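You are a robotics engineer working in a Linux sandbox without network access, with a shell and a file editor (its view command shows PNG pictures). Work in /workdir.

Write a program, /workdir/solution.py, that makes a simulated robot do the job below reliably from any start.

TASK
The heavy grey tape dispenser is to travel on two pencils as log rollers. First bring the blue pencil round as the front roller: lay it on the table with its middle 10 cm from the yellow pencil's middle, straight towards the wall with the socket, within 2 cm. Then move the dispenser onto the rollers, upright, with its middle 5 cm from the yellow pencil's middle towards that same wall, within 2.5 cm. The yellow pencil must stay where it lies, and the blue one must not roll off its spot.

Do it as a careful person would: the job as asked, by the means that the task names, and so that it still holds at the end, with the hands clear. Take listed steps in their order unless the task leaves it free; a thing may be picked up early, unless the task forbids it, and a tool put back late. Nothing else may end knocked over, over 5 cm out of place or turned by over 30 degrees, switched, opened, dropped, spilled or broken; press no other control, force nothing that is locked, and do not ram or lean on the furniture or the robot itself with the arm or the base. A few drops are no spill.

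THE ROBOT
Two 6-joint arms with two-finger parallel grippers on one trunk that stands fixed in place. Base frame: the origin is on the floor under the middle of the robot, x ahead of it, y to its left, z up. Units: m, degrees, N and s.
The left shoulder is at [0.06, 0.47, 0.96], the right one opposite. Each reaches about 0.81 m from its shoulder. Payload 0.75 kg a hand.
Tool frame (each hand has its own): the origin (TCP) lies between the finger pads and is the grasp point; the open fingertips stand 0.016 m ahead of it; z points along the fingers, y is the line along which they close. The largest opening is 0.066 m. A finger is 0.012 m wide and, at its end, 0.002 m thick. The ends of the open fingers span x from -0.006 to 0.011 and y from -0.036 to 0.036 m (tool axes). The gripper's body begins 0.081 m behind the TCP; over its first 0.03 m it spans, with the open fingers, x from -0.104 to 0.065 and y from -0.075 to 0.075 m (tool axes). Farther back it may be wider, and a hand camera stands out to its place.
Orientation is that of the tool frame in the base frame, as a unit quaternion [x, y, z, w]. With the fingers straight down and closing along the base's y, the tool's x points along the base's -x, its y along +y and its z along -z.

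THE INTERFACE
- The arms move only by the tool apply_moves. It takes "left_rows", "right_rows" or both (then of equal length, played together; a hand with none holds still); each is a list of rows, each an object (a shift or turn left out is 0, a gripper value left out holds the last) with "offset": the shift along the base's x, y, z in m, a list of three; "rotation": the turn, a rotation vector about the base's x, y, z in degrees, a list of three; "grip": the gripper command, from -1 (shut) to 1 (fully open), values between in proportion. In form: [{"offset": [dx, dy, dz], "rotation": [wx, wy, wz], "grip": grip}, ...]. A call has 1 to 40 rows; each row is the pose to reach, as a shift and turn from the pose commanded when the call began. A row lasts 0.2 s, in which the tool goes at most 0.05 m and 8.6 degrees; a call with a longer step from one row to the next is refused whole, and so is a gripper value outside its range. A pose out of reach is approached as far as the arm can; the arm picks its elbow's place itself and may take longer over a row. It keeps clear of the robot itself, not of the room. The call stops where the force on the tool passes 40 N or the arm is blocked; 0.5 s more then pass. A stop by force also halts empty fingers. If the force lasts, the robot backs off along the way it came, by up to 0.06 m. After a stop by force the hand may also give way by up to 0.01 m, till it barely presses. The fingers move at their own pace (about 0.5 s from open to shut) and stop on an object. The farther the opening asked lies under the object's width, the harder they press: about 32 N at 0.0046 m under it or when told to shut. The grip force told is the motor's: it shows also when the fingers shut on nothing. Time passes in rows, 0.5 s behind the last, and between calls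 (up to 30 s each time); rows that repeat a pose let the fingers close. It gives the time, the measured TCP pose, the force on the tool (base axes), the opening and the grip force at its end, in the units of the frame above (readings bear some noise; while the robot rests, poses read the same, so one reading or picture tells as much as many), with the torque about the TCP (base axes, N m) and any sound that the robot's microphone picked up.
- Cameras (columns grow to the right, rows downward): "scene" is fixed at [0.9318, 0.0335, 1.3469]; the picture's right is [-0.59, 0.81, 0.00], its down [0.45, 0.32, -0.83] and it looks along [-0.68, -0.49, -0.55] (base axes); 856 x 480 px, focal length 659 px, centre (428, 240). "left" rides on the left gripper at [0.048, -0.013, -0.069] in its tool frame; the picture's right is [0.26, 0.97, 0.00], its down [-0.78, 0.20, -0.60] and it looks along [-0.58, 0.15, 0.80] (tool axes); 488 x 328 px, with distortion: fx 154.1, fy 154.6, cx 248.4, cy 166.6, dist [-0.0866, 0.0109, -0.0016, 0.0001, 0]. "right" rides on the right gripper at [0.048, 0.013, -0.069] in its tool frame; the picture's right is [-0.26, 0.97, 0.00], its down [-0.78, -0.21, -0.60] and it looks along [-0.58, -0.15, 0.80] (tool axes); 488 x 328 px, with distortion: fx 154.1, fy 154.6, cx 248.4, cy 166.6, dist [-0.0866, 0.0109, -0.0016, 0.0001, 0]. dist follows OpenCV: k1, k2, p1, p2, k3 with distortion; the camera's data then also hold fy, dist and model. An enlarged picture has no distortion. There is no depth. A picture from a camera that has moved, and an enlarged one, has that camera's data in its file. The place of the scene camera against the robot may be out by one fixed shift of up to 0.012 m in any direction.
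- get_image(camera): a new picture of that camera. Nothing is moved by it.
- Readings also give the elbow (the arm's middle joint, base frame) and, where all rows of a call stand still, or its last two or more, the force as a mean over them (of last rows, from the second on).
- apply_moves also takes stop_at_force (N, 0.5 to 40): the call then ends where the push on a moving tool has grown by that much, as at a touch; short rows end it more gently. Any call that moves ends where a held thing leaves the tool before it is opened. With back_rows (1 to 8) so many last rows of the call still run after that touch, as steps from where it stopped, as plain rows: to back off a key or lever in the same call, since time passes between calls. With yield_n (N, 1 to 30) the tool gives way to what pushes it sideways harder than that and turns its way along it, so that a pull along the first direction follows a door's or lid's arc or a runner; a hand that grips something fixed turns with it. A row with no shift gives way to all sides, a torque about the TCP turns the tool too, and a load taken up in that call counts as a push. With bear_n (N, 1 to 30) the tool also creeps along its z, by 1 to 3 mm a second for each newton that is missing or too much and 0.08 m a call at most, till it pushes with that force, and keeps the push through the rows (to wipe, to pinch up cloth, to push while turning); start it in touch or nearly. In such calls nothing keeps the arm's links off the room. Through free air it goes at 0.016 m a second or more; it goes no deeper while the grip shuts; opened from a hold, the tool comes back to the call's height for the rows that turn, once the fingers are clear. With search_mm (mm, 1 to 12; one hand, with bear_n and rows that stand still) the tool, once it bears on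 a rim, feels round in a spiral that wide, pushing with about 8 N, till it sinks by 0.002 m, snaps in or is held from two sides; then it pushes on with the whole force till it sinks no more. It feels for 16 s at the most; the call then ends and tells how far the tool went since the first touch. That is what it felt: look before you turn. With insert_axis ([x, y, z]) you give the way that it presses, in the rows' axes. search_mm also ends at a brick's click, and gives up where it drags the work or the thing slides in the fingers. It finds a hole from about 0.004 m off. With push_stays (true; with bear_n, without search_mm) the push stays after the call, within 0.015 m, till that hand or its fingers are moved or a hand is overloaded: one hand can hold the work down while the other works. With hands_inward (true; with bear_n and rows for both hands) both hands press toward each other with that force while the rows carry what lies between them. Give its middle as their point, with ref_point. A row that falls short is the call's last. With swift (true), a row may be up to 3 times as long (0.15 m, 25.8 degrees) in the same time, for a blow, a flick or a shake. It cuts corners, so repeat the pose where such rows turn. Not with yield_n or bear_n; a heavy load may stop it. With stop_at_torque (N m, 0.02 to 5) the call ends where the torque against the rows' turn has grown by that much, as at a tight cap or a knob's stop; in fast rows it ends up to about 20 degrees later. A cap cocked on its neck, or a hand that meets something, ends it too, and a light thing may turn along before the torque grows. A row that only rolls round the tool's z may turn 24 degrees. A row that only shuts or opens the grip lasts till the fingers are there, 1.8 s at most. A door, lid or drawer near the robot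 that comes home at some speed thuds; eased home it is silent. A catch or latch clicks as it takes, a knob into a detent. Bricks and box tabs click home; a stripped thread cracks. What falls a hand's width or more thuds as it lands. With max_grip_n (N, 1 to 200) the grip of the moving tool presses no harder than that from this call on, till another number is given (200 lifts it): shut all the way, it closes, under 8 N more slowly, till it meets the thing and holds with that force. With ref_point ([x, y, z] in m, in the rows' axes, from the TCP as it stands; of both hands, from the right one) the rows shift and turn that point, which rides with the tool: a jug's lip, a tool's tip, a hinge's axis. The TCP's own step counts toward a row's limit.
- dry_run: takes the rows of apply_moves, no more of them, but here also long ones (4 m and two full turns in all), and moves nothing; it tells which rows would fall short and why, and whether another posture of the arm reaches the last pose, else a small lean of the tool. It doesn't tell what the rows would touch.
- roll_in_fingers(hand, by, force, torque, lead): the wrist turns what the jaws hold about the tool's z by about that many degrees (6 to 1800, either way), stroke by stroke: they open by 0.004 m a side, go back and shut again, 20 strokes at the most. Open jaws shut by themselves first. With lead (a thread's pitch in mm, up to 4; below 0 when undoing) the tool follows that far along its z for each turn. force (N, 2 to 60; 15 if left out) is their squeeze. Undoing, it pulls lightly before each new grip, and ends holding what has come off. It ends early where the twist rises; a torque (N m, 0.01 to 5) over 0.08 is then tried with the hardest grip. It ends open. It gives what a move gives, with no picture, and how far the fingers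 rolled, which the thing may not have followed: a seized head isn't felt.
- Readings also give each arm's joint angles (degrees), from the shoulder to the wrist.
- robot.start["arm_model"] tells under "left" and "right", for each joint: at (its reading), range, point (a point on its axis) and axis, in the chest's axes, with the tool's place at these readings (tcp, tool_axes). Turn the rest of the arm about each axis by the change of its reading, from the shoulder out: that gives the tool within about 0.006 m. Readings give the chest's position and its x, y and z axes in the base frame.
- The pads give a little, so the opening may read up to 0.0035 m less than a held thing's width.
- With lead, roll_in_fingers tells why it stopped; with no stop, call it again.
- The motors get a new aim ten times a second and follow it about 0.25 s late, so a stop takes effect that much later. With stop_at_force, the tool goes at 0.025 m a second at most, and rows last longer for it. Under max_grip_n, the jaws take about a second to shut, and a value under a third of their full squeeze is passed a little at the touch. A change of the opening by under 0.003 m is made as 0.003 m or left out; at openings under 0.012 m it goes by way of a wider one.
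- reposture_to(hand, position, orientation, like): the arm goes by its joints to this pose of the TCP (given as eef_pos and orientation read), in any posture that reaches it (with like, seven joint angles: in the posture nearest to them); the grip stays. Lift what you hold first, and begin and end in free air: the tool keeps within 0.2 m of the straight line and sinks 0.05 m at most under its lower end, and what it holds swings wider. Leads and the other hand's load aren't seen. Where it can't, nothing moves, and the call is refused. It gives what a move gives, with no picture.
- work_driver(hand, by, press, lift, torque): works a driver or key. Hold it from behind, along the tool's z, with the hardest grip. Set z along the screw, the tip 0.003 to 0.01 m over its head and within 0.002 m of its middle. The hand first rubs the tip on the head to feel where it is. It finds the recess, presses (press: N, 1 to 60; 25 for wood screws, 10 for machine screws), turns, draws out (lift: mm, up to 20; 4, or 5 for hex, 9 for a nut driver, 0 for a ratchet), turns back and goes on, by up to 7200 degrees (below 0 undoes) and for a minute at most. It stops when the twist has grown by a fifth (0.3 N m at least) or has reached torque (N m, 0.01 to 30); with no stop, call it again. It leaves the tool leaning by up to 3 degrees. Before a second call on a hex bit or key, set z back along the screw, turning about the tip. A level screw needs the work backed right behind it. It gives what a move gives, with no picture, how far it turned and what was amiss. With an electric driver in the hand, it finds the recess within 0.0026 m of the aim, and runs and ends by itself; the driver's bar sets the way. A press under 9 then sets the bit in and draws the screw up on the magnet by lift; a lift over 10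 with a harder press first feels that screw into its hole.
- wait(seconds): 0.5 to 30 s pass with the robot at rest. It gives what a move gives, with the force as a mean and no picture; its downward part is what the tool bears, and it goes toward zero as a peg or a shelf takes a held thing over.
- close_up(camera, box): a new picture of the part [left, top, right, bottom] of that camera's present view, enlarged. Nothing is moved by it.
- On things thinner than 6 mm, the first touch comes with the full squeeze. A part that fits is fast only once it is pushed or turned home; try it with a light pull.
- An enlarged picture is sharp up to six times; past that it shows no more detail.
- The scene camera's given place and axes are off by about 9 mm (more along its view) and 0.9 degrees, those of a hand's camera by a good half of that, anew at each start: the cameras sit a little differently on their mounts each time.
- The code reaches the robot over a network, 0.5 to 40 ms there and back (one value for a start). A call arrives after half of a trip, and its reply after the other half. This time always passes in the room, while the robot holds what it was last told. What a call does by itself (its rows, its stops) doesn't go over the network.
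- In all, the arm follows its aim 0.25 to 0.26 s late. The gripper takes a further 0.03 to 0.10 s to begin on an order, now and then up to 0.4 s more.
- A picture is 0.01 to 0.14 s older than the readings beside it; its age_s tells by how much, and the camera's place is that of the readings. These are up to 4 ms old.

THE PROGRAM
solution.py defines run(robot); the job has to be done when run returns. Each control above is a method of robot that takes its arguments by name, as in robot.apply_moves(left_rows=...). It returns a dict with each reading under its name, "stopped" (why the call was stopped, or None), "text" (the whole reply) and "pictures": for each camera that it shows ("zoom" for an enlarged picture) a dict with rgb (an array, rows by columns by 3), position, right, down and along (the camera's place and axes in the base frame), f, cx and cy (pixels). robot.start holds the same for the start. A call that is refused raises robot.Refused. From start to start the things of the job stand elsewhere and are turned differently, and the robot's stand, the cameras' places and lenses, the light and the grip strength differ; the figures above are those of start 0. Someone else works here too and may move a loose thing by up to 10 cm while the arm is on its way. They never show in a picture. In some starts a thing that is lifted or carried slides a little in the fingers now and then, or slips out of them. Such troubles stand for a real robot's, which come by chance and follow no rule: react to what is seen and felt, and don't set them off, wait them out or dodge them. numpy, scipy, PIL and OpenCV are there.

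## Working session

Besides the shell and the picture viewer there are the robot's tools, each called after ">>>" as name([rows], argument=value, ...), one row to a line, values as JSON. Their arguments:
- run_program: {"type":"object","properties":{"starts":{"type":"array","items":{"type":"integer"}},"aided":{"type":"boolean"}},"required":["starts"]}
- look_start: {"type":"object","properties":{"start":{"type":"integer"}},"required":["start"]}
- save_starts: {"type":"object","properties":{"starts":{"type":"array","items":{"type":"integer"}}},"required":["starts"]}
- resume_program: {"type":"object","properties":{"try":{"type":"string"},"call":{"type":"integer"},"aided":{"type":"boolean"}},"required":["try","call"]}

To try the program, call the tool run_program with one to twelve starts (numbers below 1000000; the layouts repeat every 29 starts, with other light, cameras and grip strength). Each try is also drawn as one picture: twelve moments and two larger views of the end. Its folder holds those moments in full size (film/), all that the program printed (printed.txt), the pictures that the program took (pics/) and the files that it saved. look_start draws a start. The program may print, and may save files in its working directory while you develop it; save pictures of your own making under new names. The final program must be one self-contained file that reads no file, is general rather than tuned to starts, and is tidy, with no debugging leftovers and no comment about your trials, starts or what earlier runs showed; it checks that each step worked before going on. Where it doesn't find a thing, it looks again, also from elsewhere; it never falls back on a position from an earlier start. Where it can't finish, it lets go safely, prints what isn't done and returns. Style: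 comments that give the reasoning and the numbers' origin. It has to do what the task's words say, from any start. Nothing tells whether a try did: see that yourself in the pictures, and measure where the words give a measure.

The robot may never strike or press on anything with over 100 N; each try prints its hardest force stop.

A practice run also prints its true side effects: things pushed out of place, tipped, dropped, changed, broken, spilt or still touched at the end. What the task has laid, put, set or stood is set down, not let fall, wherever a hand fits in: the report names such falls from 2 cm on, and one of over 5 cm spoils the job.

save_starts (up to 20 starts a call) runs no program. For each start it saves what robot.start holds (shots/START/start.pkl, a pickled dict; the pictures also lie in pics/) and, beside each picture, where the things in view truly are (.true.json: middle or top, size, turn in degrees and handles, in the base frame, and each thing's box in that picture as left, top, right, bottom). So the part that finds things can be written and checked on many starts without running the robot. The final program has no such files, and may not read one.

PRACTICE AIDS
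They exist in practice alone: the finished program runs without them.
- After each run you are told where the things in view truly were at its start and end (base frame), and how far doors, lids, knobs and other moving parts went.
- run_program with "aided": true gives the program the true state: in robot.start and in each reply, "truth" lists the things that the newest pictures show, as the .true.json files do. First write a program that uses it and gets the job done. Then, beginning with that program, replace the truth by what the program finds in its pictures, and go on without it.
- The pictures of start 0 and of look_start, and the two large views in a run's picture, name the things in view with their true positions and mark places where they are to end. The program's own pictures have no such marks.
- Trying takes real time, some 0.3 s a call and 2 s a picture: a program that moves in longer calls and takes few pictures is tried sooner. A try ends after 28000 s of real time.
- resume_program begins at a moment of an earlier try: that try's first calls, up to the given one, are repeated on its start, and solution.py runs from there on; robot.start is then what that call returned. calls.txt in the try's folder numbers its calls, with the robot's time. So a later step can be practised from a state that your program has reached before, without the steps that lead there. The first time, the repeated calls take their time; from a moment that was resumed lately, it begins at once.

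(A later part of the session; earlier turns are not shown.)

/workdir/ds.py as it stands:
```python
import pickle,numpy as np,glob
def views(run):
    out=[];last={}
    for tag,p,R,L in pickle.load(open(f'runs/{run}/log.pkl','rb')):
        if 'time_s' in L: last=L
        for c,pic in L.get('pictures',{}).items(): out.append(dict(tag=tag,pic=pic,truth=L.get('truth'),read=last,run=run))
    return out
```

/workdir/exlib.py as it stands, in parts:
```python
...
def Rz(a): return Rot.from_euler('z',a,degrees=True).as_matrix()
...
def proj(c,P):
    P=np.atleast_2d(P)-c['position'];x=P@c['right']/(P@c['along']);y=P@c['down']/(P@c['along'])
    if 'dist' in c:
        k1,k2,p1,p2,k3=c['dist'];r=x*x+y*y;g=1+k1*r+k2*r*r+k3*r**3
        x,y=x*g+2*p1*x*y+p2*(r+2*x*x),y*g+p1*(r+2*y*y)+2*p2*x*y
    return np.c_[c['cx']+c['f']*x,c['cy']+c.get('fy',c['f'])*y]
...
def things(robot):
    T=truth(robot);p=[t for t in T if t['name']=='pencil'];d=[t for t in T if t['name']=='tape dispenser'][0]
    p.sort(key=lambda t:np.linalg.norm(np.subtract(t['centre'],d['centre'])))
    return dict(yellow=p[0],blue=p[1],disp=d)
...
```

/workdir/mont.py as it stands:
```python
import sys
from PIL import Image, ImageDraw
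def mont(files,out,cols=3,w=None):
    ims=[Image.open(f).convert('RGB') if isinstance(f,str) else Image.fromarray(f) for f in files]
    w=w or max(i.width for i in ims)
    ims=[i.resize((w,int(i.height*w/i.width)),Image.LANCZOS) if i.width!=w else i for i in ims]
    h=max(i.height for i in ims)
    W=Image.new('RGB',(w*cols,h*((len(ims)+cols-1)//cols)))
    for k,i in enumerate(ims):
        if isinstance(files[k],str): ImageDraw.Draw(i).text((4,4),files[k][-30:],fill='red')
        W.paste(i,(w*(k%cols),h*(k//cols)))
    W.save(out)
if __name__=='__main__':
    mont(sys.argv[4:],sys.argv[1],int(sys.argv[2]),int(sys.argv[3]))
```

View /workdir/pics/a.png

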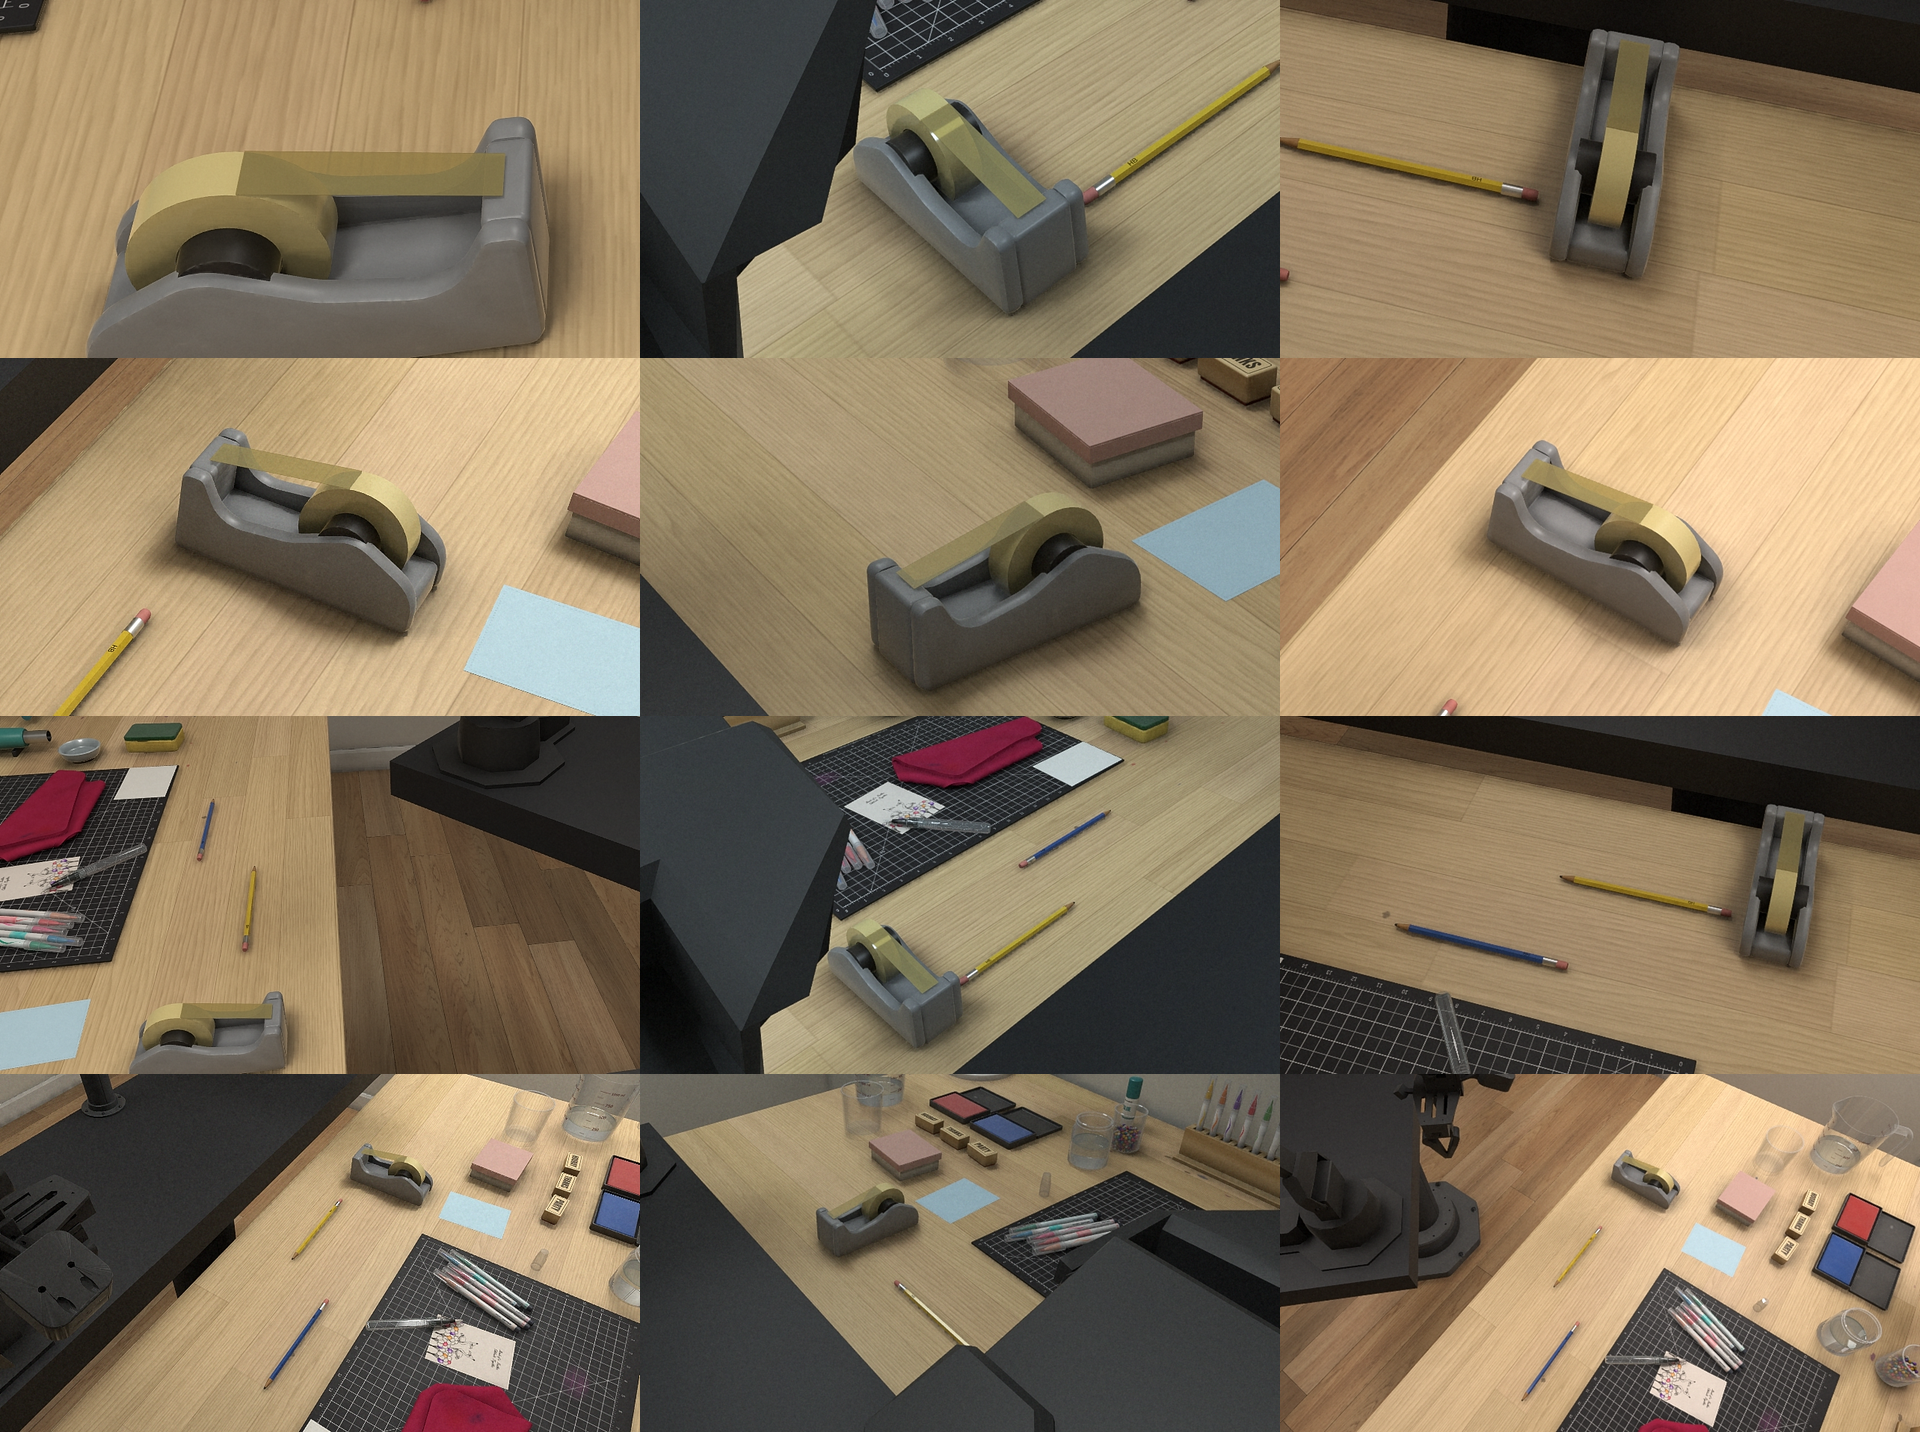

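```bash
cd /workdir
python3 -c "
from ds import *;from mont import mont;from exlib import *;import cv2
L=pickle.load(open('runs/004_start0/log.pkl','rb'))
for tag,p,R,r in L:
    if tag in('d22',): print({k:v for k,v in r.items() if k not in('truth','text') and not k.startswith(('left_','right_','chest'))})
a=[]
for s in (14,24,58,0):
    v=[v for v in views(f'004_start{s}') if v['tag']=='scene:disp'][0];c=v['pic']
    t=[t for t in v['truth'] if t['name']=='tape dispenser'][0]
    side=np.sign((c['position']-t['centre'])@Rz(t['yaw'])[:,1])
    X,Z=np.meshgrid(np.arange(-100,100,.25),np.arange(90,-20,-.25))
    P=np.c_[X.ravel(),0*X.ravel()+side*27,Z.ravel()-36]/1e3@Rz(t['yaw']).T+t['centre']
    u=proj(c,P).astype('f4').reshape(*X.shape,2)
    im=cv2.remap(c['rgb'],u[...,0]-.5,u[...,1]-.5,cv2.INTER_CUBIC);im=np.clip(im*1.5,0,255).astype('u1')
    im[::40,::4]=(255,0,0);im[::4,::40]=(255,0,0);im[360]=(0,0,255);im[:,400]=(0,0,255)
    a.append(im)
mont(a,'pics/a.png',2)
"
```

```text
{'stopped': None, 'time_s': 28.3, 'right hand out of reach, approached as far as the arm can': 'row 12 (row 12: the arm is stretched; short by 0.016 m and 2.0 degrees)', "right joints allow a turn about the tool's z of": [130.0, -210.0], 'pictures': {}}
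```

View /workdir/pics/a.png

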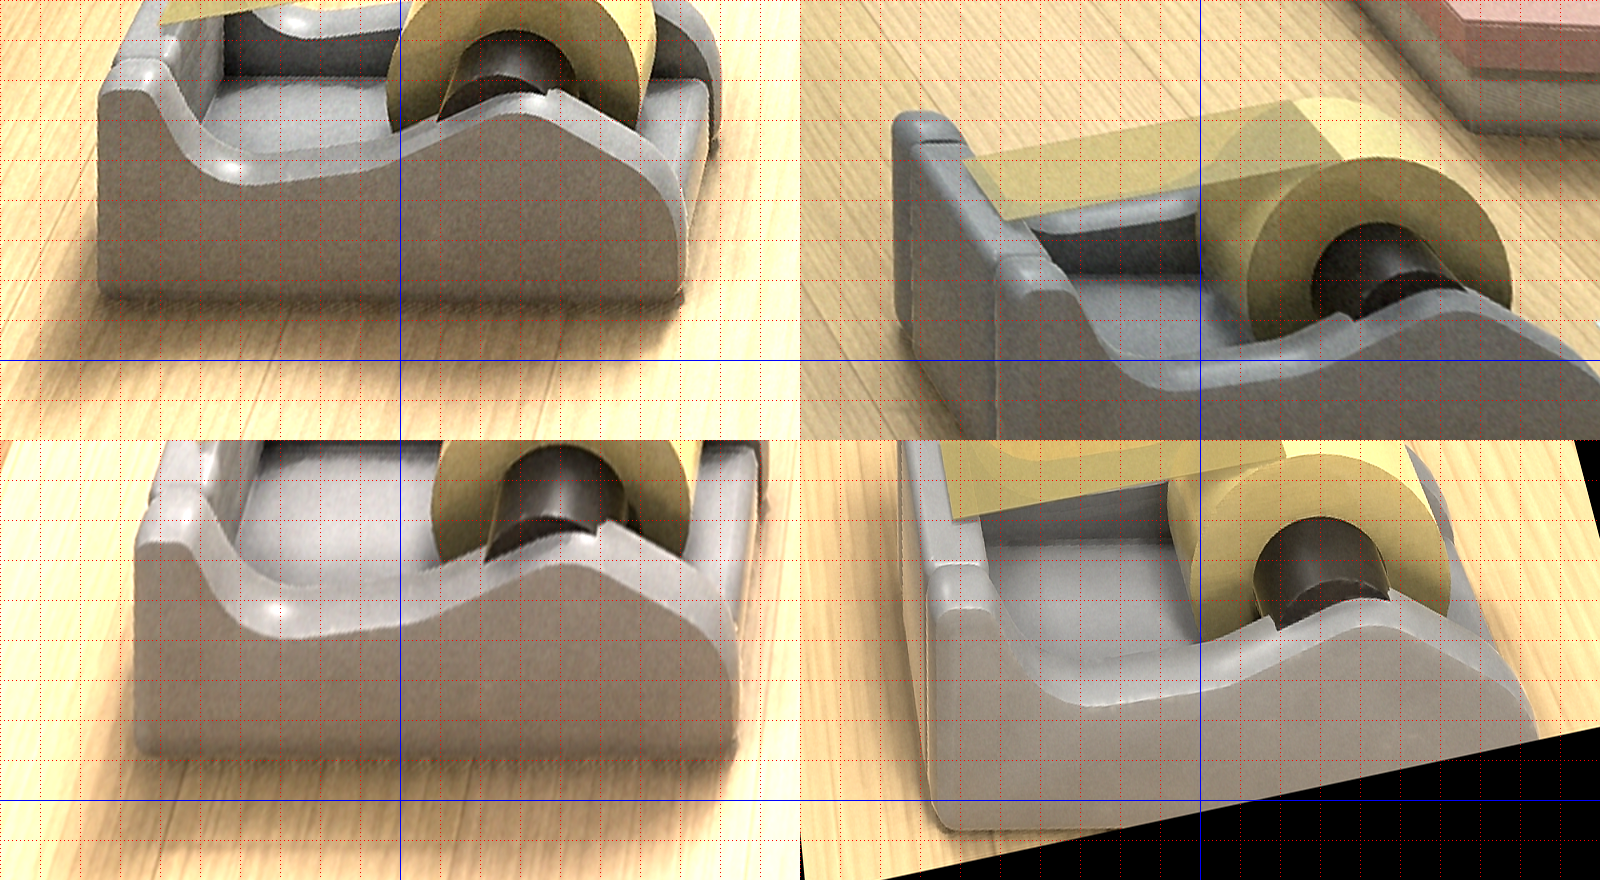

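```bash
cd /workdir; python3 -c "
from ds import *;from mont import mont;from exlib import *;import cv2
a=[]
for s,tag in ((9,'scene:blue'),(9,'scene:yellow'),(14,'scene:blue'),(14,'scene:yellow'),(24,'scene:yellow'),(58,'scene:yellow'),(24,'survey:yellow'),(58,'survey:yellow'),(3,'d22:yellow'),(3,'b10:blue')):
    v=[v for v in views(f'004_start{s}') if v['tag']==tag][0];c=v['pic']
    import json
    class r: start={'truth':json.load(open(f'shots/{s}/pics/000_scene.true.json'))['things']}
    t=things(r)[tag.split(':')[1]]
    X,Y=np.meshgrid(np.arange(-120,120,.3),np.arange(30,-30,-.3))
    P=np.c_[X.ravel(),Y.ravel(),0*X.ravel()]/1e3@Rz(t['yaw']).T+t['centre']
    u=proj(c,P).astype('f4').reshape(*X.shape,2)
    im=cv2.remap(c['rgb'],u[...,0]-.5,u[...,1]-.5,cv2.INTER_CUBIC)
    a.append(im)
mont(a,'pics/a.png',2)
a=[]
for s in (3,24):
    V={v['tag']:v['pic']['rgb'] for v in views(f'004_start{s}')}
    a+=[V[k] for k in ('survey:full','b20:full','b10:tips','d22:tips')]
mont(a,'pics/b.png',4,440)
"
```

```text
(no output)
```

View /workdir/pics/a.png

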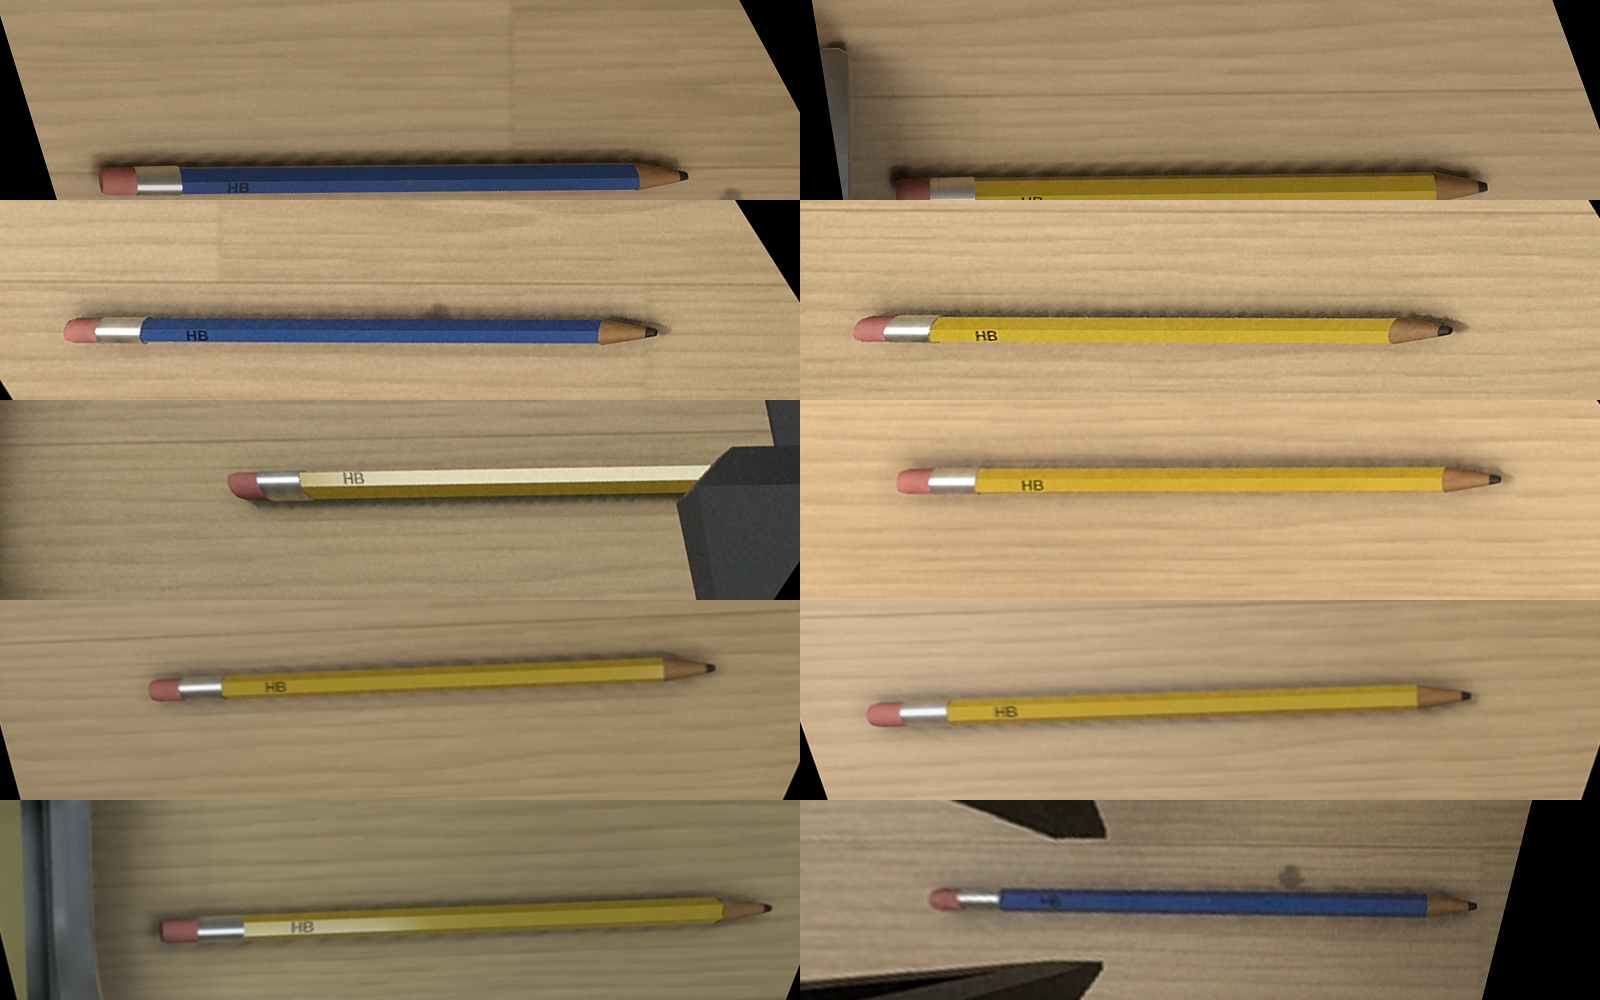

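View /workdir/pics/b.png

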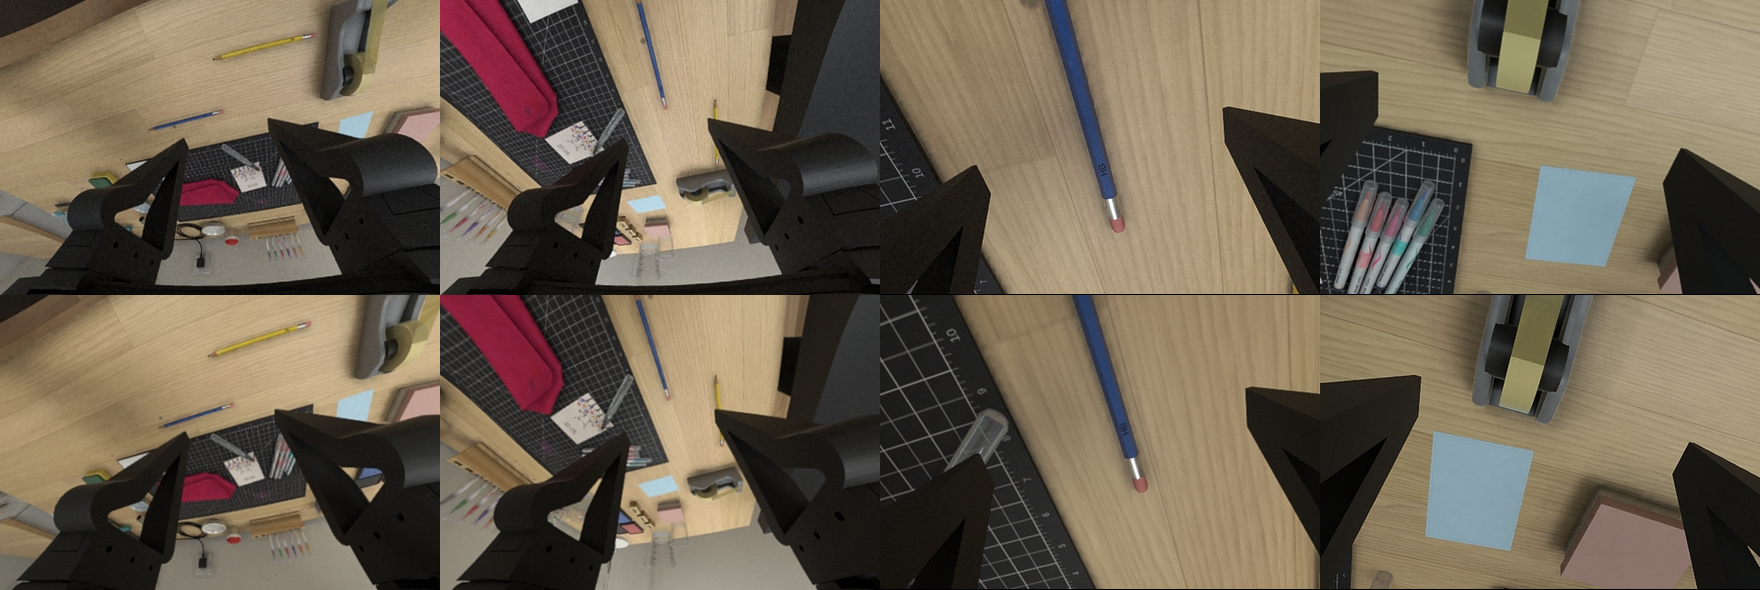

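```bash
cd /workdir; mkdir -p src
cat > src/a_geom.py <<'E'
import cv2
import numpy as np
from scipy.optimize import least_squares
from scipy.spatial.transform import Rotation

MM = 0.001
DEG = np.pi / 180
UP = np.array([0.0, 0.0, 1.0])
TABLE_Z = 0.76  # height of the table's top; every landing on it is still made by touch


# ---------------------------------------------------------------------------- geometry

def unit(v):
    return v / np.linalg.norm(v, axis=-1, keepdims=True)


def turn(vector):
    """Rotation matrix of a rotation vector (radians)."""
    return cv2.Rodrigues(np.asarray(vector, float))[0]


def turn_of(matrix):
    """Rotation vector (radians) of a rotation matrix."""
    return Rotation.from_matrix(matrix).as_rotvec()


def pose_of(rotation, position):
    pose = np.eye(4)
    pose[:3, :3], pose[:3, 3] = rotation, position
    return pose


def small_pose(six):
    """Pose from a shift and a rotation vector."""
    return pose_of(turn(six[3:]), six[:3])


def inverse(pose):
    return pose_of(pose[:3, :3].T, -pose[:3, :3].T @ pose[:3, 3])


def carry(pose, points):
    """Points given in the frame of a pose, in the frame that the pose is given in."""
    return np.asarray(points) @ pose[:3, :3].T + pose[:3, 3]


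def shifted(pose, shift):
    return pose_of(pose[:3, :3], pose[:3, 3] + shift)


def between(start, end):
    """Shift and rotation vector, in base axes, that lead from one pose to another."""
    return np.r_[end[:3, 3] - start[:3, 3], turn_of(end[:3, :3] @ start[:3, :3].T)]


def on_table(x, y, yaw, height=0.0):
    """Pose of an upright thing; its own origin is under its middle, its x along its length."""
    return pose_of(turn(UP * yaw), [x, y, TABLE_Z + height])


def yaw_of(pose):
    return np.arctan2(pose[1, 0], pose[0, 0])


def wrapped(angle, period=2 * np.pi):
    return (angle + period / 2) % period - period / 2


E
cat > src/b_view.py <<'E'
# ---------------------------------------------------------------------------- pictures

def told_pose(picture):
    axes = np.column_stack([picture[k] for k in ("right", "down", "along")])
    return pose_of(Rotation.from_matrix(axes).as_matrix(), picture["position"])


class View:
    """A picture together with the best known pose of its camera."""

    def __init__(self, picture, pose):
        self.picture, self.pose = picture, pose
        # Log colours: their differences ignore shade, and the offset tames the grain in the dark.
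        logs = np.log(picture["rgb"].astype(np.float32) + 8)
        self.logs = logs - self._wood(logs[::3, ::3].reshape(-1, 3))

    @staticmethod
    def _wood(logs):
        """Colour of the pale table. Taking colours relative to it cancels light and cast."""
        warmth = logs[:, 0] - logs[:, 2]
        warm = logs[(warmth > 0.2) & (warmth < 0.9) & (logs[:, 1] > logs[:, 2] + 0.1)]
        if len(warm) < 50:
            warm = logs
        return np.median(warm[warm[:, 1] >= np.percentile(warm[:, 1], 60)], axis=0)

    def pixels(self, points):
        """Pixel positions of base-frame points; far outside for those behind the camera."""
        cam = self.picture
        local = carry(inverse(self.pose), points)
        depth = np.maximum(local[..., 2], 1e-4)
        x, y = local[..., 0] / depth, local[..., 1] / depth
        if "dist" in cam:
            k1, k2, p1, p2, k3 = cam["dist"]
            r2 = x * x + y * y
            gain = 1 + r2 * (k1 + r2 * (k2 + r2 * k3))
            x, y = (x * gain + 2 * p1 * x * y + p2 * (r2 + 2 * x * x),
                    y * gain + p1 * (r2 + 2 * y * y) + 2 * p2 * x * y)
        pixels = np.stack([cam["cx"] + cam["f"] * x, cam["cy"] + cam.get("fy", cam["f"]) * y], -1)
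        return np.clip(pixels, -2e4, 2e4)

    def colours(self, points):
        """Relative log red, green and blue at a grid of points; NaN outside the picture."""
        at = (self.pixels(points) - 0.5).astype(np.float32)
        found = cv2.remap(self.logs, at.reshape(len(at), -1, 2), None, cv2.INTER_LINEAR,
                          borderMode=cv2.BORDER_CONSTANT, borderValue=(np.nan,) * 3)
        return np.moveaxis(found.reshape(*at.shape[:-1], 3), -1, 0)

    def planes(self, points, directions):
        """Normals (camera axes) of the planes through the lens and lines of the room."""
        return unit(np.cross(points - self.pose[:3, 3], directions)) @ self.pose[:3, :3]

    def pixel_size(self, points):
        return carry(inverse(self.pose), points)[..., 2] / self.picture["f"]


def table_grid(centre, radius, step, height):
    """A square grid of points at some height over the table."""
    span = np.arange(-radius, radius, step)
    x, y = np.meshgrid(centre[0] + span, centre[1] + span)
    return np.stack([x, y, np.full_like(x, TABLE_Z + height)], -1)


class Sighting:
    """What one picture tells of one thing: each model point lies in a plane through the lens."""

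    def __init__(self, pose, points, normals, sigmas, whole=True):
        self.pose, self.whole = pose, whole
        self.points, self.normals, self.sigmas = map(np.array, (points, normals, sigmas))

    def misfit(self, in_camera):
        """Distances from the planes, in sigmas, with the thing at this pose in camera axes."""
        return np.sum(carry(in_camera, self.points) * self.normals, axis=1) / self.sigmas


E
cat > src/c_pencil.py <<'E'
# ---------------------------------------------------------------------------- pencils

# A pencil is 172 mm long and 7.5 mm thick. Its own x runs from the middle to the point; the
# paint reaches from the ferrule to the sharpened cone.
PENCIL_HALF = 86 * MM
PENCIL_RADIUS = 3.7 * MM
PAINT_FROM, PAINT_TO = -63 * MM, 70.3 * MM


def paint(colours, name):
    """From 0 (wood, grey or black) to 1 (this pencil's paint)."""
    red, green, blue = colours
    if name == "blue":  # grey is 0.5 bluer than the wood, the paint 1.3 and more
        amount = np.minimum((blue - red - 0.7) / 0.4, (blue - green - 0.4) / 0.25)
    else:  # the tape and the cone are up to 0.3 yellower than the wood, the paint 0.7 and more
        amount = np.minimum((green - blue - 0.25) / 0.3, (0.45 - (red - green)) / 0.2)
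    return np.nan_to_num(np.clip(amount, 0, 1) * (np.fmax(green, blue) > -1.2))


def find_pencil(view, name, centre, radius):
    """The best sighting of a pencil lying on the table around a point, or None."""
    grid = table_grid(centre, radius, 1.5 * MM, PENCIL_RADIUS)
    mask = cv2.blur(paint(view.colours(grid), name).astype(np.float32), (2, 2)) > 0.4
    count, labels, stats, _ = cv2.connectedComponentsWithStats(mask.astype(np.uint8))
    best, best_score = None, 0
    for label in range(1, count):
        if stats[label, cv2.CC_STAT_AREA] < 30:  # less than 2 cm of half the pencil's width
            continue
        points = grid[labels == label]
        spread, axes = np.linalg.eigh(np.cov(points[:, :2].T))
        width, length = np.sqrt(12 * np.abs(spread))
        if width > 18 * MM or not max(2.2 * width, 20 * MM) < length < 190 * MM:
            continue
        score, sighting = trace_pencil(view, name, points.mean(0), np.r_[axes[:, 1], 0])
        if score > best_score:
            best, best_score = sighting, score
    return best


def trace_pencil(view, name, middle, along):
    """Follow a streak of paint both ways, across gaps; gives a score and the sighting."""
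    s, t = np.arange(-170, 170.1, 0.5) * MM, np.arange(-11, 11.1, 0.5) * MM
    for _ in range(3):
        across = np.cross(UP, along)
        colours = view.colours(middle + s[:, None, None] * along + t[:, None] * across)
        painted = paint(colours, name)
        on = cv2.morphologyEx((painted.sum(1) > 3).astype(np.uint8), cv2.MORPH_OPEN,
                              np.ones((21, 1))).ravel() > 0
        if on.sum() < 60:
            return 0, None
        # A facet that mirrors a lamp loses its colour, but outshines the wood on either side.
        beside = np.fmax(colours[2][:, :1], colours[2][:, -1:])
        glint = np.nan_to_num(np.clip((colours[2] - beside - 0.1) / 0.1, 0, 1))
        body = np.maximum(painted, glint)[on]
        slope, offset = np.polyfit(s[on], body @ t / body.sum(1), 1, w=body.sum(1))
        middle, along = middle + offset * across, unit(along + slope * across)

    core = colours[:, :, np.abs(t) <= 1.5 * MM].mean(2)
    widths = painted.sum(1)
    ends, kinds = [], []
    for last, way in ((np.flatnonzero(on)[0], -1), (np.flatnonzero(on)[-1], 1)):
        beyond = way * (s - s[last])
        full = np.median(widths[(beyond > -10 * MM) & (beyond < -4 * MM)])
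        near = (beyond > -4.1 * MM) & (beyond < 2.1 * MM)
        end = s[last] + way * (np.minimum(widths[near] / full, 1).sum() * 0.5 - 4.25) * MM
        ends.append(end)
        kinds.append(pencil_end(core, way * (s - end)))

    seen, length = ends[1] - ends[0], PAINT_TO - PAINT_FROM
    whole = set(kinds) == {"eraser", "point"}
    # 20 % is what a hand camera's unknown tilt and height can do to a length.
    if kinds[0] == kinds[1] or seen > 1.2 * length or seen < (0.8 if whole else 0.25) * length:
        return 0, None
    if kinds[0] == "point" or kinds[1] == "eraser":
        along, ends, kinds = -along, [-ends[1], -ends[0]], kinds[::-1]
    own = (PAINT_FROM, PAINT_TO)
    centre = np.mean([end - x for end, x, kind in zip(ends, own, kinds) if kind])
    pose = on_table(*(middle + centre * along)[:2], np.arctan2(along[1], along[0]))

    points, normals, sigmas = [], [], []
    for end, x, kind in zip(ends, own, kinds):
        spot = middle + end * along
        sigma = np.hypot(0.5 * MM, 0.5 * view.pixel_size(spot))
        on_axis = np.array([x if kind else end - centre, 0, PENCIL_RADIUS])
        points.append(on_axis)
        normals.append(view.planes(spot, along))
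        sigmas.append(sigma)
        if kind:  # the paint's end is seen on the side of the pencil that faces the lens
            sideways = unit(np.cross(view.pose[:3, 3] - spot, along))
            points.append(on_axis + 0.8 * PENCIL_RADIUS * np.cross(along, sideways) @ pose[:3, :3])
            normals.append(view.planes(spot, sideways))
            sigmas.append(sigma)
    return on.mean() + whole, Sighting(pose, points, normals, sigmas, whole)


def pencil_end(colours, beyond):
    """What follows the paint: "eraser", "point", or None where something else covers it."""
    def mean(start, stop):
        part = colours[:, (beyond > start * MM) & (beyond < stop * MM)]
        return part.mean(1) if part.size else np.full(3, np.nan)

    red, green, blue = mean(3, 8)  # 13 mm of steel ferrule or of orange cone
    far_red, far_green, _ = mean(15, 20)  # the pink eraser, or the table
    if far_red - far_green > 0.17 and red - blue < -0.1:
        return "eraser"
    if red - blue > 0.05 and red - green > 0.05 and red > -0.9 and far_red - far_green < 0.15:
        return "point"
    return None


def grain_direction(view, centre):
    """Yaw of the wood's grain around a point of the table, or None if it doesn't show."""
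    red, green, blue = view.colours(table_grid(centre, 0.08, 0.5 * MM, 0))
    wood = (np.abs(red - blue) < 0.15) & (np.abs(green) < 0.5)
    wood = cv2.erode(cv2.medianBlur(wood.astype(np.uint8), 5), np.ones((31, 31))) > 0
    if wood.mean() < 0.1:
        return None
    smooth = cv2.GaussianBlur(np.nan_to_num(green), (0, 0), 2)
    slopes = (cv2.Scharr(smooth, -1, 1, 0) + 1j * cv2.Scharr(smooth, -1, 0, 1))[wood]
    doubled = np.sum(slopes ** 2 / (np.abs(slopes) + 1e-6)) / np.sum(np.abs(slopes))
    return np.angle(doubled) / 2 + np.pi / 2 if abs(doubled) > 0.25 else None


E
cat > src/d_disp.py <<'E'
# ---------------------------------------------------------------------------- dispenser

# The dispenser is 150 x 58 x 72 mm; its own x runs from the cutter to the roll. Its edges are
# rounded by BEVEL, and CHEEK is the side outline (x, z) of the roundings' centres.
BEVEL = 4 * MM
DISPENSER_SIZE = np.array([150, 58, 72]) * MM
CHEEK = MM * np.array([(-71, 4), (-71, 52), (-64, 52), (-56, 38), (-49, 31), (-39, 28),
                       (-9, 32), (16, 42), (27, 46), (34, 47), (41, 44), (63, 30), (69, 22),
                       (71, 12), (71, 4)])
GREY, TAPE, HUB = 1, 2, 3


def dispenser_slabs():
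    """The shape as outlines (x, z), each drawn out from one y to another, with its material."""
    def disc(radius):
        angles = np.linspace(0, 2 * np.pi, 16, endpoint=False)
        return np.c_[31 + radius * np.cos(angles), 40 + radius * np.sin(angles)] * MM

    sides = unit(np.roll(CHEEK, -1, 0) - CHEEK)
    cheek = CHEEK + BEVEL * unit(sides + np.roll(sides, 1, 0)) @ [[0, 1], [-1, 0]]
    trough = MM * np.array([(-75, 0), (-75, 55), (-61, 55), (-59, 18), (74, 18), (74, 0)])
    strip = MM * np.array([(-67, 56), (26, 72), (26, 71), (-67, 55)])
    slabs = []
    for side in (-MM, MM):
        slabs += [(cheek, 19 * side, 28 * side, GREY), (trough, 9.5 * side, 19 * side, GREY),
                  (disc(16), 9.5 * side, 19 * side, HUB)]
    return slabs + [(outline, -9.5 * MM, 9.5 * MM, stuff)
                    for outline, stuff in ((trough, GREY), (disc(32), TAPE), (strip, TAPE))]


def dispenser_edges():
    """Points about 4 mm apart inside the rounded edges, and the edges' directions there."""
    lines = [(np.insert(a, 1, y), np.insert(b, 1, y))
             for y in (-25 * MM, 25 * MM) for a, b in zip(CHEEK, np.roll(CHEEK, -1, 0))]
    lines += [(np.insert(a, 1, -25 * MM), np.insert(a, 1, 25 * MM)) for a in CHEEK[:2]]
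    points, directions = [], []
    for a, b in lines:
        count = max(1, round(np.linalg.norm(b - a) / (4 * MM)))
        points += [a + (b - a) * (k + 0.5) / count for k in range(count)]
        directions += [unit(b - a)] * count
    return np.array(points), np.array(directions)


SLABS = dispenser_slabs()
EDGE_POINTS, EDGE_DIRECTIONS = dispenser_edges()


def draw_dispenser(pose, lens, to_pixels, shape):
    """The material seen at each pixel: the slabs painted from the farthest to the nearest."""
    canvas = np.zeros(shape, np.uint8)
    lens_y = carry(inverse(pose), lens)[1]
    for outline, y0, y1, stuff in sorted(SLABS, key=lambda s: -abs((s[1] + s[2]) / 2 - lens_y)):
        a, b = (np.round(to_pixels(carry(pose, np.insert(outline, 1, y, 1)))).astype(np.int32)
                for y in (y0, y1))
        for face in (a, b, *np.stack([a, b, np.roll(b, 1, 0), np.roll(a, 1, 0)], 1)):
            cv2.fillPoly(canvas, [face], stuff)
    return canvas


def find_dispenser(view, centre, radius, height=0.0):
    """A sighting of the dispenser standing upright around a point, or None."""
    step, level, half = 3 * MM, height + 35 * MM, 50
    grid = table_grid(centre, radius + half * step, step, level)
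    red, green, blue = view.colours(grid)
    # The plastic is 0.3 to 0.6 bluer than the wood and a little darker. The robot and the mat
    # are much darker; they may hide it or lie behind it, so they count neither way.
    lit = green > -1.25
    grey = (lit & (green < 0.15) & (blue - red > 0.2) & (blue - red < 0.75)
            & (green - red > 0.02)).astype(np.float32)
    other = (lit & (grey == 0)).astype(np.float32)
    yellowish = other * ((green - red > 0.02) & (green - blue > -0.1))
    evidence = {GREY: grey - other, TAPE: yellowish - grey, 0: other - grey}

    lens = view.pose[:3, 3]
    crowd = cv2.GaussianBlur(grey, (0, 0), 8)
    crowd *= np.minimum(cv2.GaussianBlur(yellowish, (0, 0), 8), 0.1)
    crowd[np.linalg.norm(grid[..., :2] - centre[:2], axis=2) > radius] = 0
    guesses = []
    for _ in range(4):
        row, column = np.unravel_index(crowd.argmax(), crowd.shape)
        if crowd[row, column] < 0.008:
            break
        cv2.circle(crowd, (int(column), int(row)), 25, 0, -1)
        spot, slack = grid[row, column], 20
        size = (2 * (half + slack) + 1,) * 2
        cuts = {k: cv2.getRectSubPix(e, size, (float(column), float(row)))
                for k, e in evidence.items()}

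        def to_cells(points):
            rays = points - lens
            flat = lens + rays * (spot[2] - lens[2]) / np.minimum(rays[:, 2:], -MM)
            return (flat - spot)[:, :2] / step + half

        for yaw in np.arange(0, 360, 8) * DEG:
            drawn = draw_dispenser(on_table(*spot[:2], yaw, height), lens, to_cells,
                                   (2 * half + 1,) * 2)
            around = cv2.dilate(drawn, np.ones((7, 7))) > 0
            fit = sum(cv2.matchTemplate(cut, ((drawn == k) & around).astype(np.float32),
                                        cv2.TM_CCORR) for k, cut in cuts.items())
            _, top, _, at = cv2.minMaxLoc(fit)
            guesses.append((top / around.sum(), *(spot[:2] + (np.array(at) - slack) * step), yaw))
    if not guesses or max(guesses)[0] < 0.4:
        return None
    sighting = trace_dispenser(view, on_table(*max(guesses)[1:], height))
    if sighting: sighting.score = max(guesses)[0]  #DEV
    return sighting


def trace_dispenser(view, pose):
    """Snap the model's outline to where grey meets wood, searching ever more narrowly."""
    guess, sighting = pose, None
    slack = np.array([20 * MM, 20 * MM, 15 * MM, 4 * DEG, 4 * DEG, 10 * DEG])
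    for reach in (12 * MM, 6 * MM, 3 * MM, 3 * MM):
        sighting = dispenser_outline(view, pose, reach)
        if sighting is None:
            return None
        in_camera = inverse(view.pose) @ guess
        fit = least_squares(
            lambda x: np.r_[softened(sighting.misfit(in_camera @ small_pose(x * slack))), x],
            np.zeros(6))
        pose = guess @ small_pose(fit.x * slack)
    good = np.abs(sighting.misfit(inverse(view.pose) @ pose)) < 1
    if good.sum() < 20 or good.mean() < 0.7:
        return None
    points = sighting.points[good]
    whole = np.ptp(points[:, 0]) > 0.12 and np.ptp(points[:, 1]) > 0.04 and good.sum() > 35
    return Sighting(pose, points, sighting.normals[good], sighting.sigmas[good], whole)


def softened(misfit, knee=1.5):
    """Misfits whose squares grow only slowly past the knee, so that stray edges pull little."""
    return np.sign(misfit) * knee * np.sqrt(2 * (np.hypot(1, misfit / knee) - 1))


def dispenser_outline(view, pose, reach):
    lens = view.pose[:3, 3]
    outward = unit(np.cross(EDGE_POINTS - carry(inverse(pose), lens), EDGE_DIRECTIONS))
    outward = np.r_[outward, -outward]
    directions = np.tile(EDGE_DIRECTIONS, (2, 1))
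    points = np.tile(EDGE_POINTS, (2, 1)) + BEVEL * outward

    drawn = draw_dispenser(pose, lens, view.pixels, view.logs.shape[:2])

    def stuff_at(offset):
        at = view.pixels(carry(pose, points + offset * outward)).astype(np.float32)
        return cv2.remap(drawn, at[None], None, cv2.INTER_NEAREST)[0]

    keep = (stuff_at(3 * MM) == 0) & (stuff_at(-3 * MM) == GREY)
    if keep.sum() < 20:
        return None
    points, directions, outward = points[keep], directions[keep], outward[keep]

    step, band = 0.25 * MM, 8  # the colours are compared over 2 mm on either side of an edge
    offsets = np.arange(-reach - band * step, reach + band * step, step)
    lanes = np.array([-1.5, -0.5, 0.5, 1.5])[:, None] * MM
    probes = (points[:, None, None] + offsets[:, None, None] * outward[:, None, None]
              + lanes * directions[:, None, None])
    red, green, blue = view.colours(carry(pose, probes)).mean(3)

    def bands(values):
        means = np.lib.stride_tricks.sliding_window_view(values, band, axis=1).mean(2)
        return means[:, :-band], means[:, band:]

    (inner, outer), (inner_light, outer_light) = bands(red - blue), bands(green)
    plausible = (inner < -0.12) & (outer > -0.25) & (inner_light > -1.3) & (outer_light > -1.1)
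    contrast = np.where(plausible, outer - inner, 0)
    best = contrast.argmax(1)
    found = (contrast.max(1) > 0.12) & (best > 0) & (best < contrast.shape[1] - 1)
    if found.sum() < 20:
        return None
    edges = carry(pose, points + (offsets[best + band] - step / 2)[:, None] * outward)
    # Neighbouring points share the model's errors, so each counts for little, and less still
    # in the shadow at the foot.
    sigmas = np.hypot(np.where(points[:, 2] < 8 * MM, 3 * MM, 1.5 * MM), view.pixel_size(edges))
    normals = view.planes(edges, directions @ pose[:3, :3].T)
    return Sighting(pose, points[found], normals[found], sigmas[found])


E
cat > build.sh <<'E'
#!/bin/bash
cd /workdir; cat src/[a-y]_*.py > core.py
E
chmod +x build.sh; ./build.sh
cat > t_shots.py <<'E'
from core import *;import pickle,os,json,time,sys
import exlib
for s in sorted(int(x) for x in os.listdir('shots')):
    if len(sys.argv)>1 and s<int(sys.argv[1]): continue
    d=pickle.load(open(f'shots/{s}/start.pkl','rb'))
    T={}
    for c in ('scene','left','right'):
        for t in json.load(open(f'shots/{s}/pics/000_{c}.true.json'))['things']: T[(t['name'],str(t.get('centre')))]=t
    class r: start={'truth':list(T.values())}
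    T=exlib.things(r)
    o=f'{s:3d}';t0=time.time()
    for c in ('scene','right','left'):
        p=d['pictures'][c];v=View(p,told_pose(p));o+=' |'
        cen,rad=(np.array([.5,0,0]),1.1) if c=='scene' else (v.pose[:3,3],.5)
        for n in ('blue','yellow','disp'):
            g=find_dispenser(v,cen,rad) if n=='disp' else find_pencil(v,n,cen,rad)
            if g is None: o+='      -     ';continue
            e=np.linalg.norm(g.pose[:2,3]-T[n]['centre'][:2])*1e3;a=wrapped(yaw_of(g.pose)-T[n]['yaw']*DEG)/DEG
            o+=' %3.0f %4.0f%s%2s'%(e,a,' ' if g.whole else 'p',int(g.score*100) if n=='disp' else '')
    print(o,'%.1f'%(time.time()-t0))
E
python3 t_shots.py
```

```text
  0 |      -        8   -0     15    1p71 |      -       13    0p        -      |      -           -           -      3.5
  1 |  10    0      7    0         -      |      -       26   -3p        -      |      -        6    2p    12    3 70 3.7
  2 |  31   -0     30   -0     28    0 59 |      -       10    2p        -      |  10   -3p        -        8   -3 64 3.8
  3 |   8   -2p     5   -1         -      |      -       16   -1p        -      |      -           -       10    2 69 3.6
  4 |  28   -0     27   -0     21   -0 72 |      -        8   -2p        -      |      -       21    3     11    3 65 3.6
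  5 |  20   -1     16   -0         -      |      -       12    3p        -      |      -        7   -2         -      3.6
  6 |   7   -0p     8   -0         -      |      -       10    3         -      |      -           -       20    5p55 3.7
  7 |      -       16   -0p        -      |      -           -           -      |      -       30    3p        -      3.4
  8 |  13    1     15    1     18    1 68 |      -       10   -1p        -      |      -           -       14   -6 72 3.4
  9 |  24    0     27    1         -      |      -        6   -2p        -      |      -       25   -1p        -      3.4
 10 |  28    0     32    1     40    0p43 |      -       15   -1p        -      |      -       12    1p        -      3.6
 11 |  20    1     20    1     16   -0 71 |      -       14    2p        -      |      -       17    0p    19   -2 63 3.6
 12 |  15    0p    15    0         -      |      -       13   -2p        -      |      -       30   -2p    21   -1 76 3.6
 13 |   9    1     10    1     26   -0 65 |      -        3   -2p        -      |      -           -        8   -3 44 3.6
 14 |  16   -0p    16   -0p        -      |      -       15    1p        -      |  32    3p    19    3p     7    1 47 3.6
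 15 |  18    0     15    0     10   -0 47 |  10    1p     8    1p        -      |      -       17   -2p    22   -3p65 3.7
 16 |  28   -2     35   -1         -      |      -        5    2p        -      |      -       12    5p    10    5p59 3.5
 17 |  15    0p    16   -0         -      |   6    0p     6    1         -      |      -       34    3p    14    1p70 3.6
 18 |   6    0      4    0     10    0 54 |      -       12   -4p        -      |      -       15    1p        -      3.5
 19 |  34   -0     34   -1         -      |      -        4    3p        -      |      -       13    1p        -      3.4
 20 |  21   -1     16   -1         -      |      -       14    5p        -      |      -       11   -1     18   -1 70 3.4
 21 |  10    1p     7    1         -      |      -        8   -2         -      |      -       10    0     13   -0p63 3.4
 22 |  23    0     24    1     18    1 54 |      -       15    0p        -      |      -       27    2p    14    2 48 3.1
 23 |  23    0     28    0         -      |      -       14    0         -      |      -        8    2     11 -178p44 3.4
 24 |  28    2         -           -      |      -       12    2         -      |      -       10   -3p     4   -3 70 3.1
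 25 |  19    0p    18   -1         -      |      -       10    1p        -      |      -           -       23   -3p46 3.3
 26 |  12    1p        -           -      |      -       13   -5p        -      |      -       19   -1p    19   -1 65 3.2
 27 |  10    0     11    0         -      |      -           -           -      |      -       16    4p    15    2p61 3.4
 28 |  20    0     20    0     14    1 55 |      -           -           -      |      -           -           -      3.1
 29 |  14   -0p    13   -0      9   -0 69 |      -           -           -      |      -           -           -      3.3
 30 |  24    1     21    1         -      |      -       26   -2p        -      |      -       15    2p    19    0p70 3.4
 58 |      -        6    0p        -      |      -           -           -      |      -           -           -      3.2
 87 |  10   -0p    11    0p     7 -179 73 |      -           -           -      |      -           -           -      3.4
```

```bash
cd /workdir
cat > t_dbg.py <<'E'
from core import *;import pickle,json,sys
from mont import mont
a=[]
for s in map(int,sys.argv[1:]):
    d=pickle.load(open(f'shots/{s}/start.pkl','rb'));p=d['pictures']['scene'];v=View(p,told_pose(p))
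    t=[t for t in json.load(open(f'shots/{s}/pics/000_scene.true.json'))['things'] if t['name']=='tape dispenser'][0]
    b=t['box'];c=((b[0]+b[2])/2,(b[1]+b[3])/2)
    im=cv2.getRectSubPix(p['rgb'],(180,180),c);L=cv2.getRectSubPix(v.logs,(180,180),c)
    red,green,blue=np.moveaxis(L,2,0)
    m=np.dstack([(green>-1.25),(blue-red>.2),(green-red>.02)]).astype('u1')*255
    a+=[im,m]
mont(a,'pics/a.png',8,220)
E
python3 t_dbg.py 1 3 5 9 10 14 16 19 23 24 58 27
```

```text
(no output)
```

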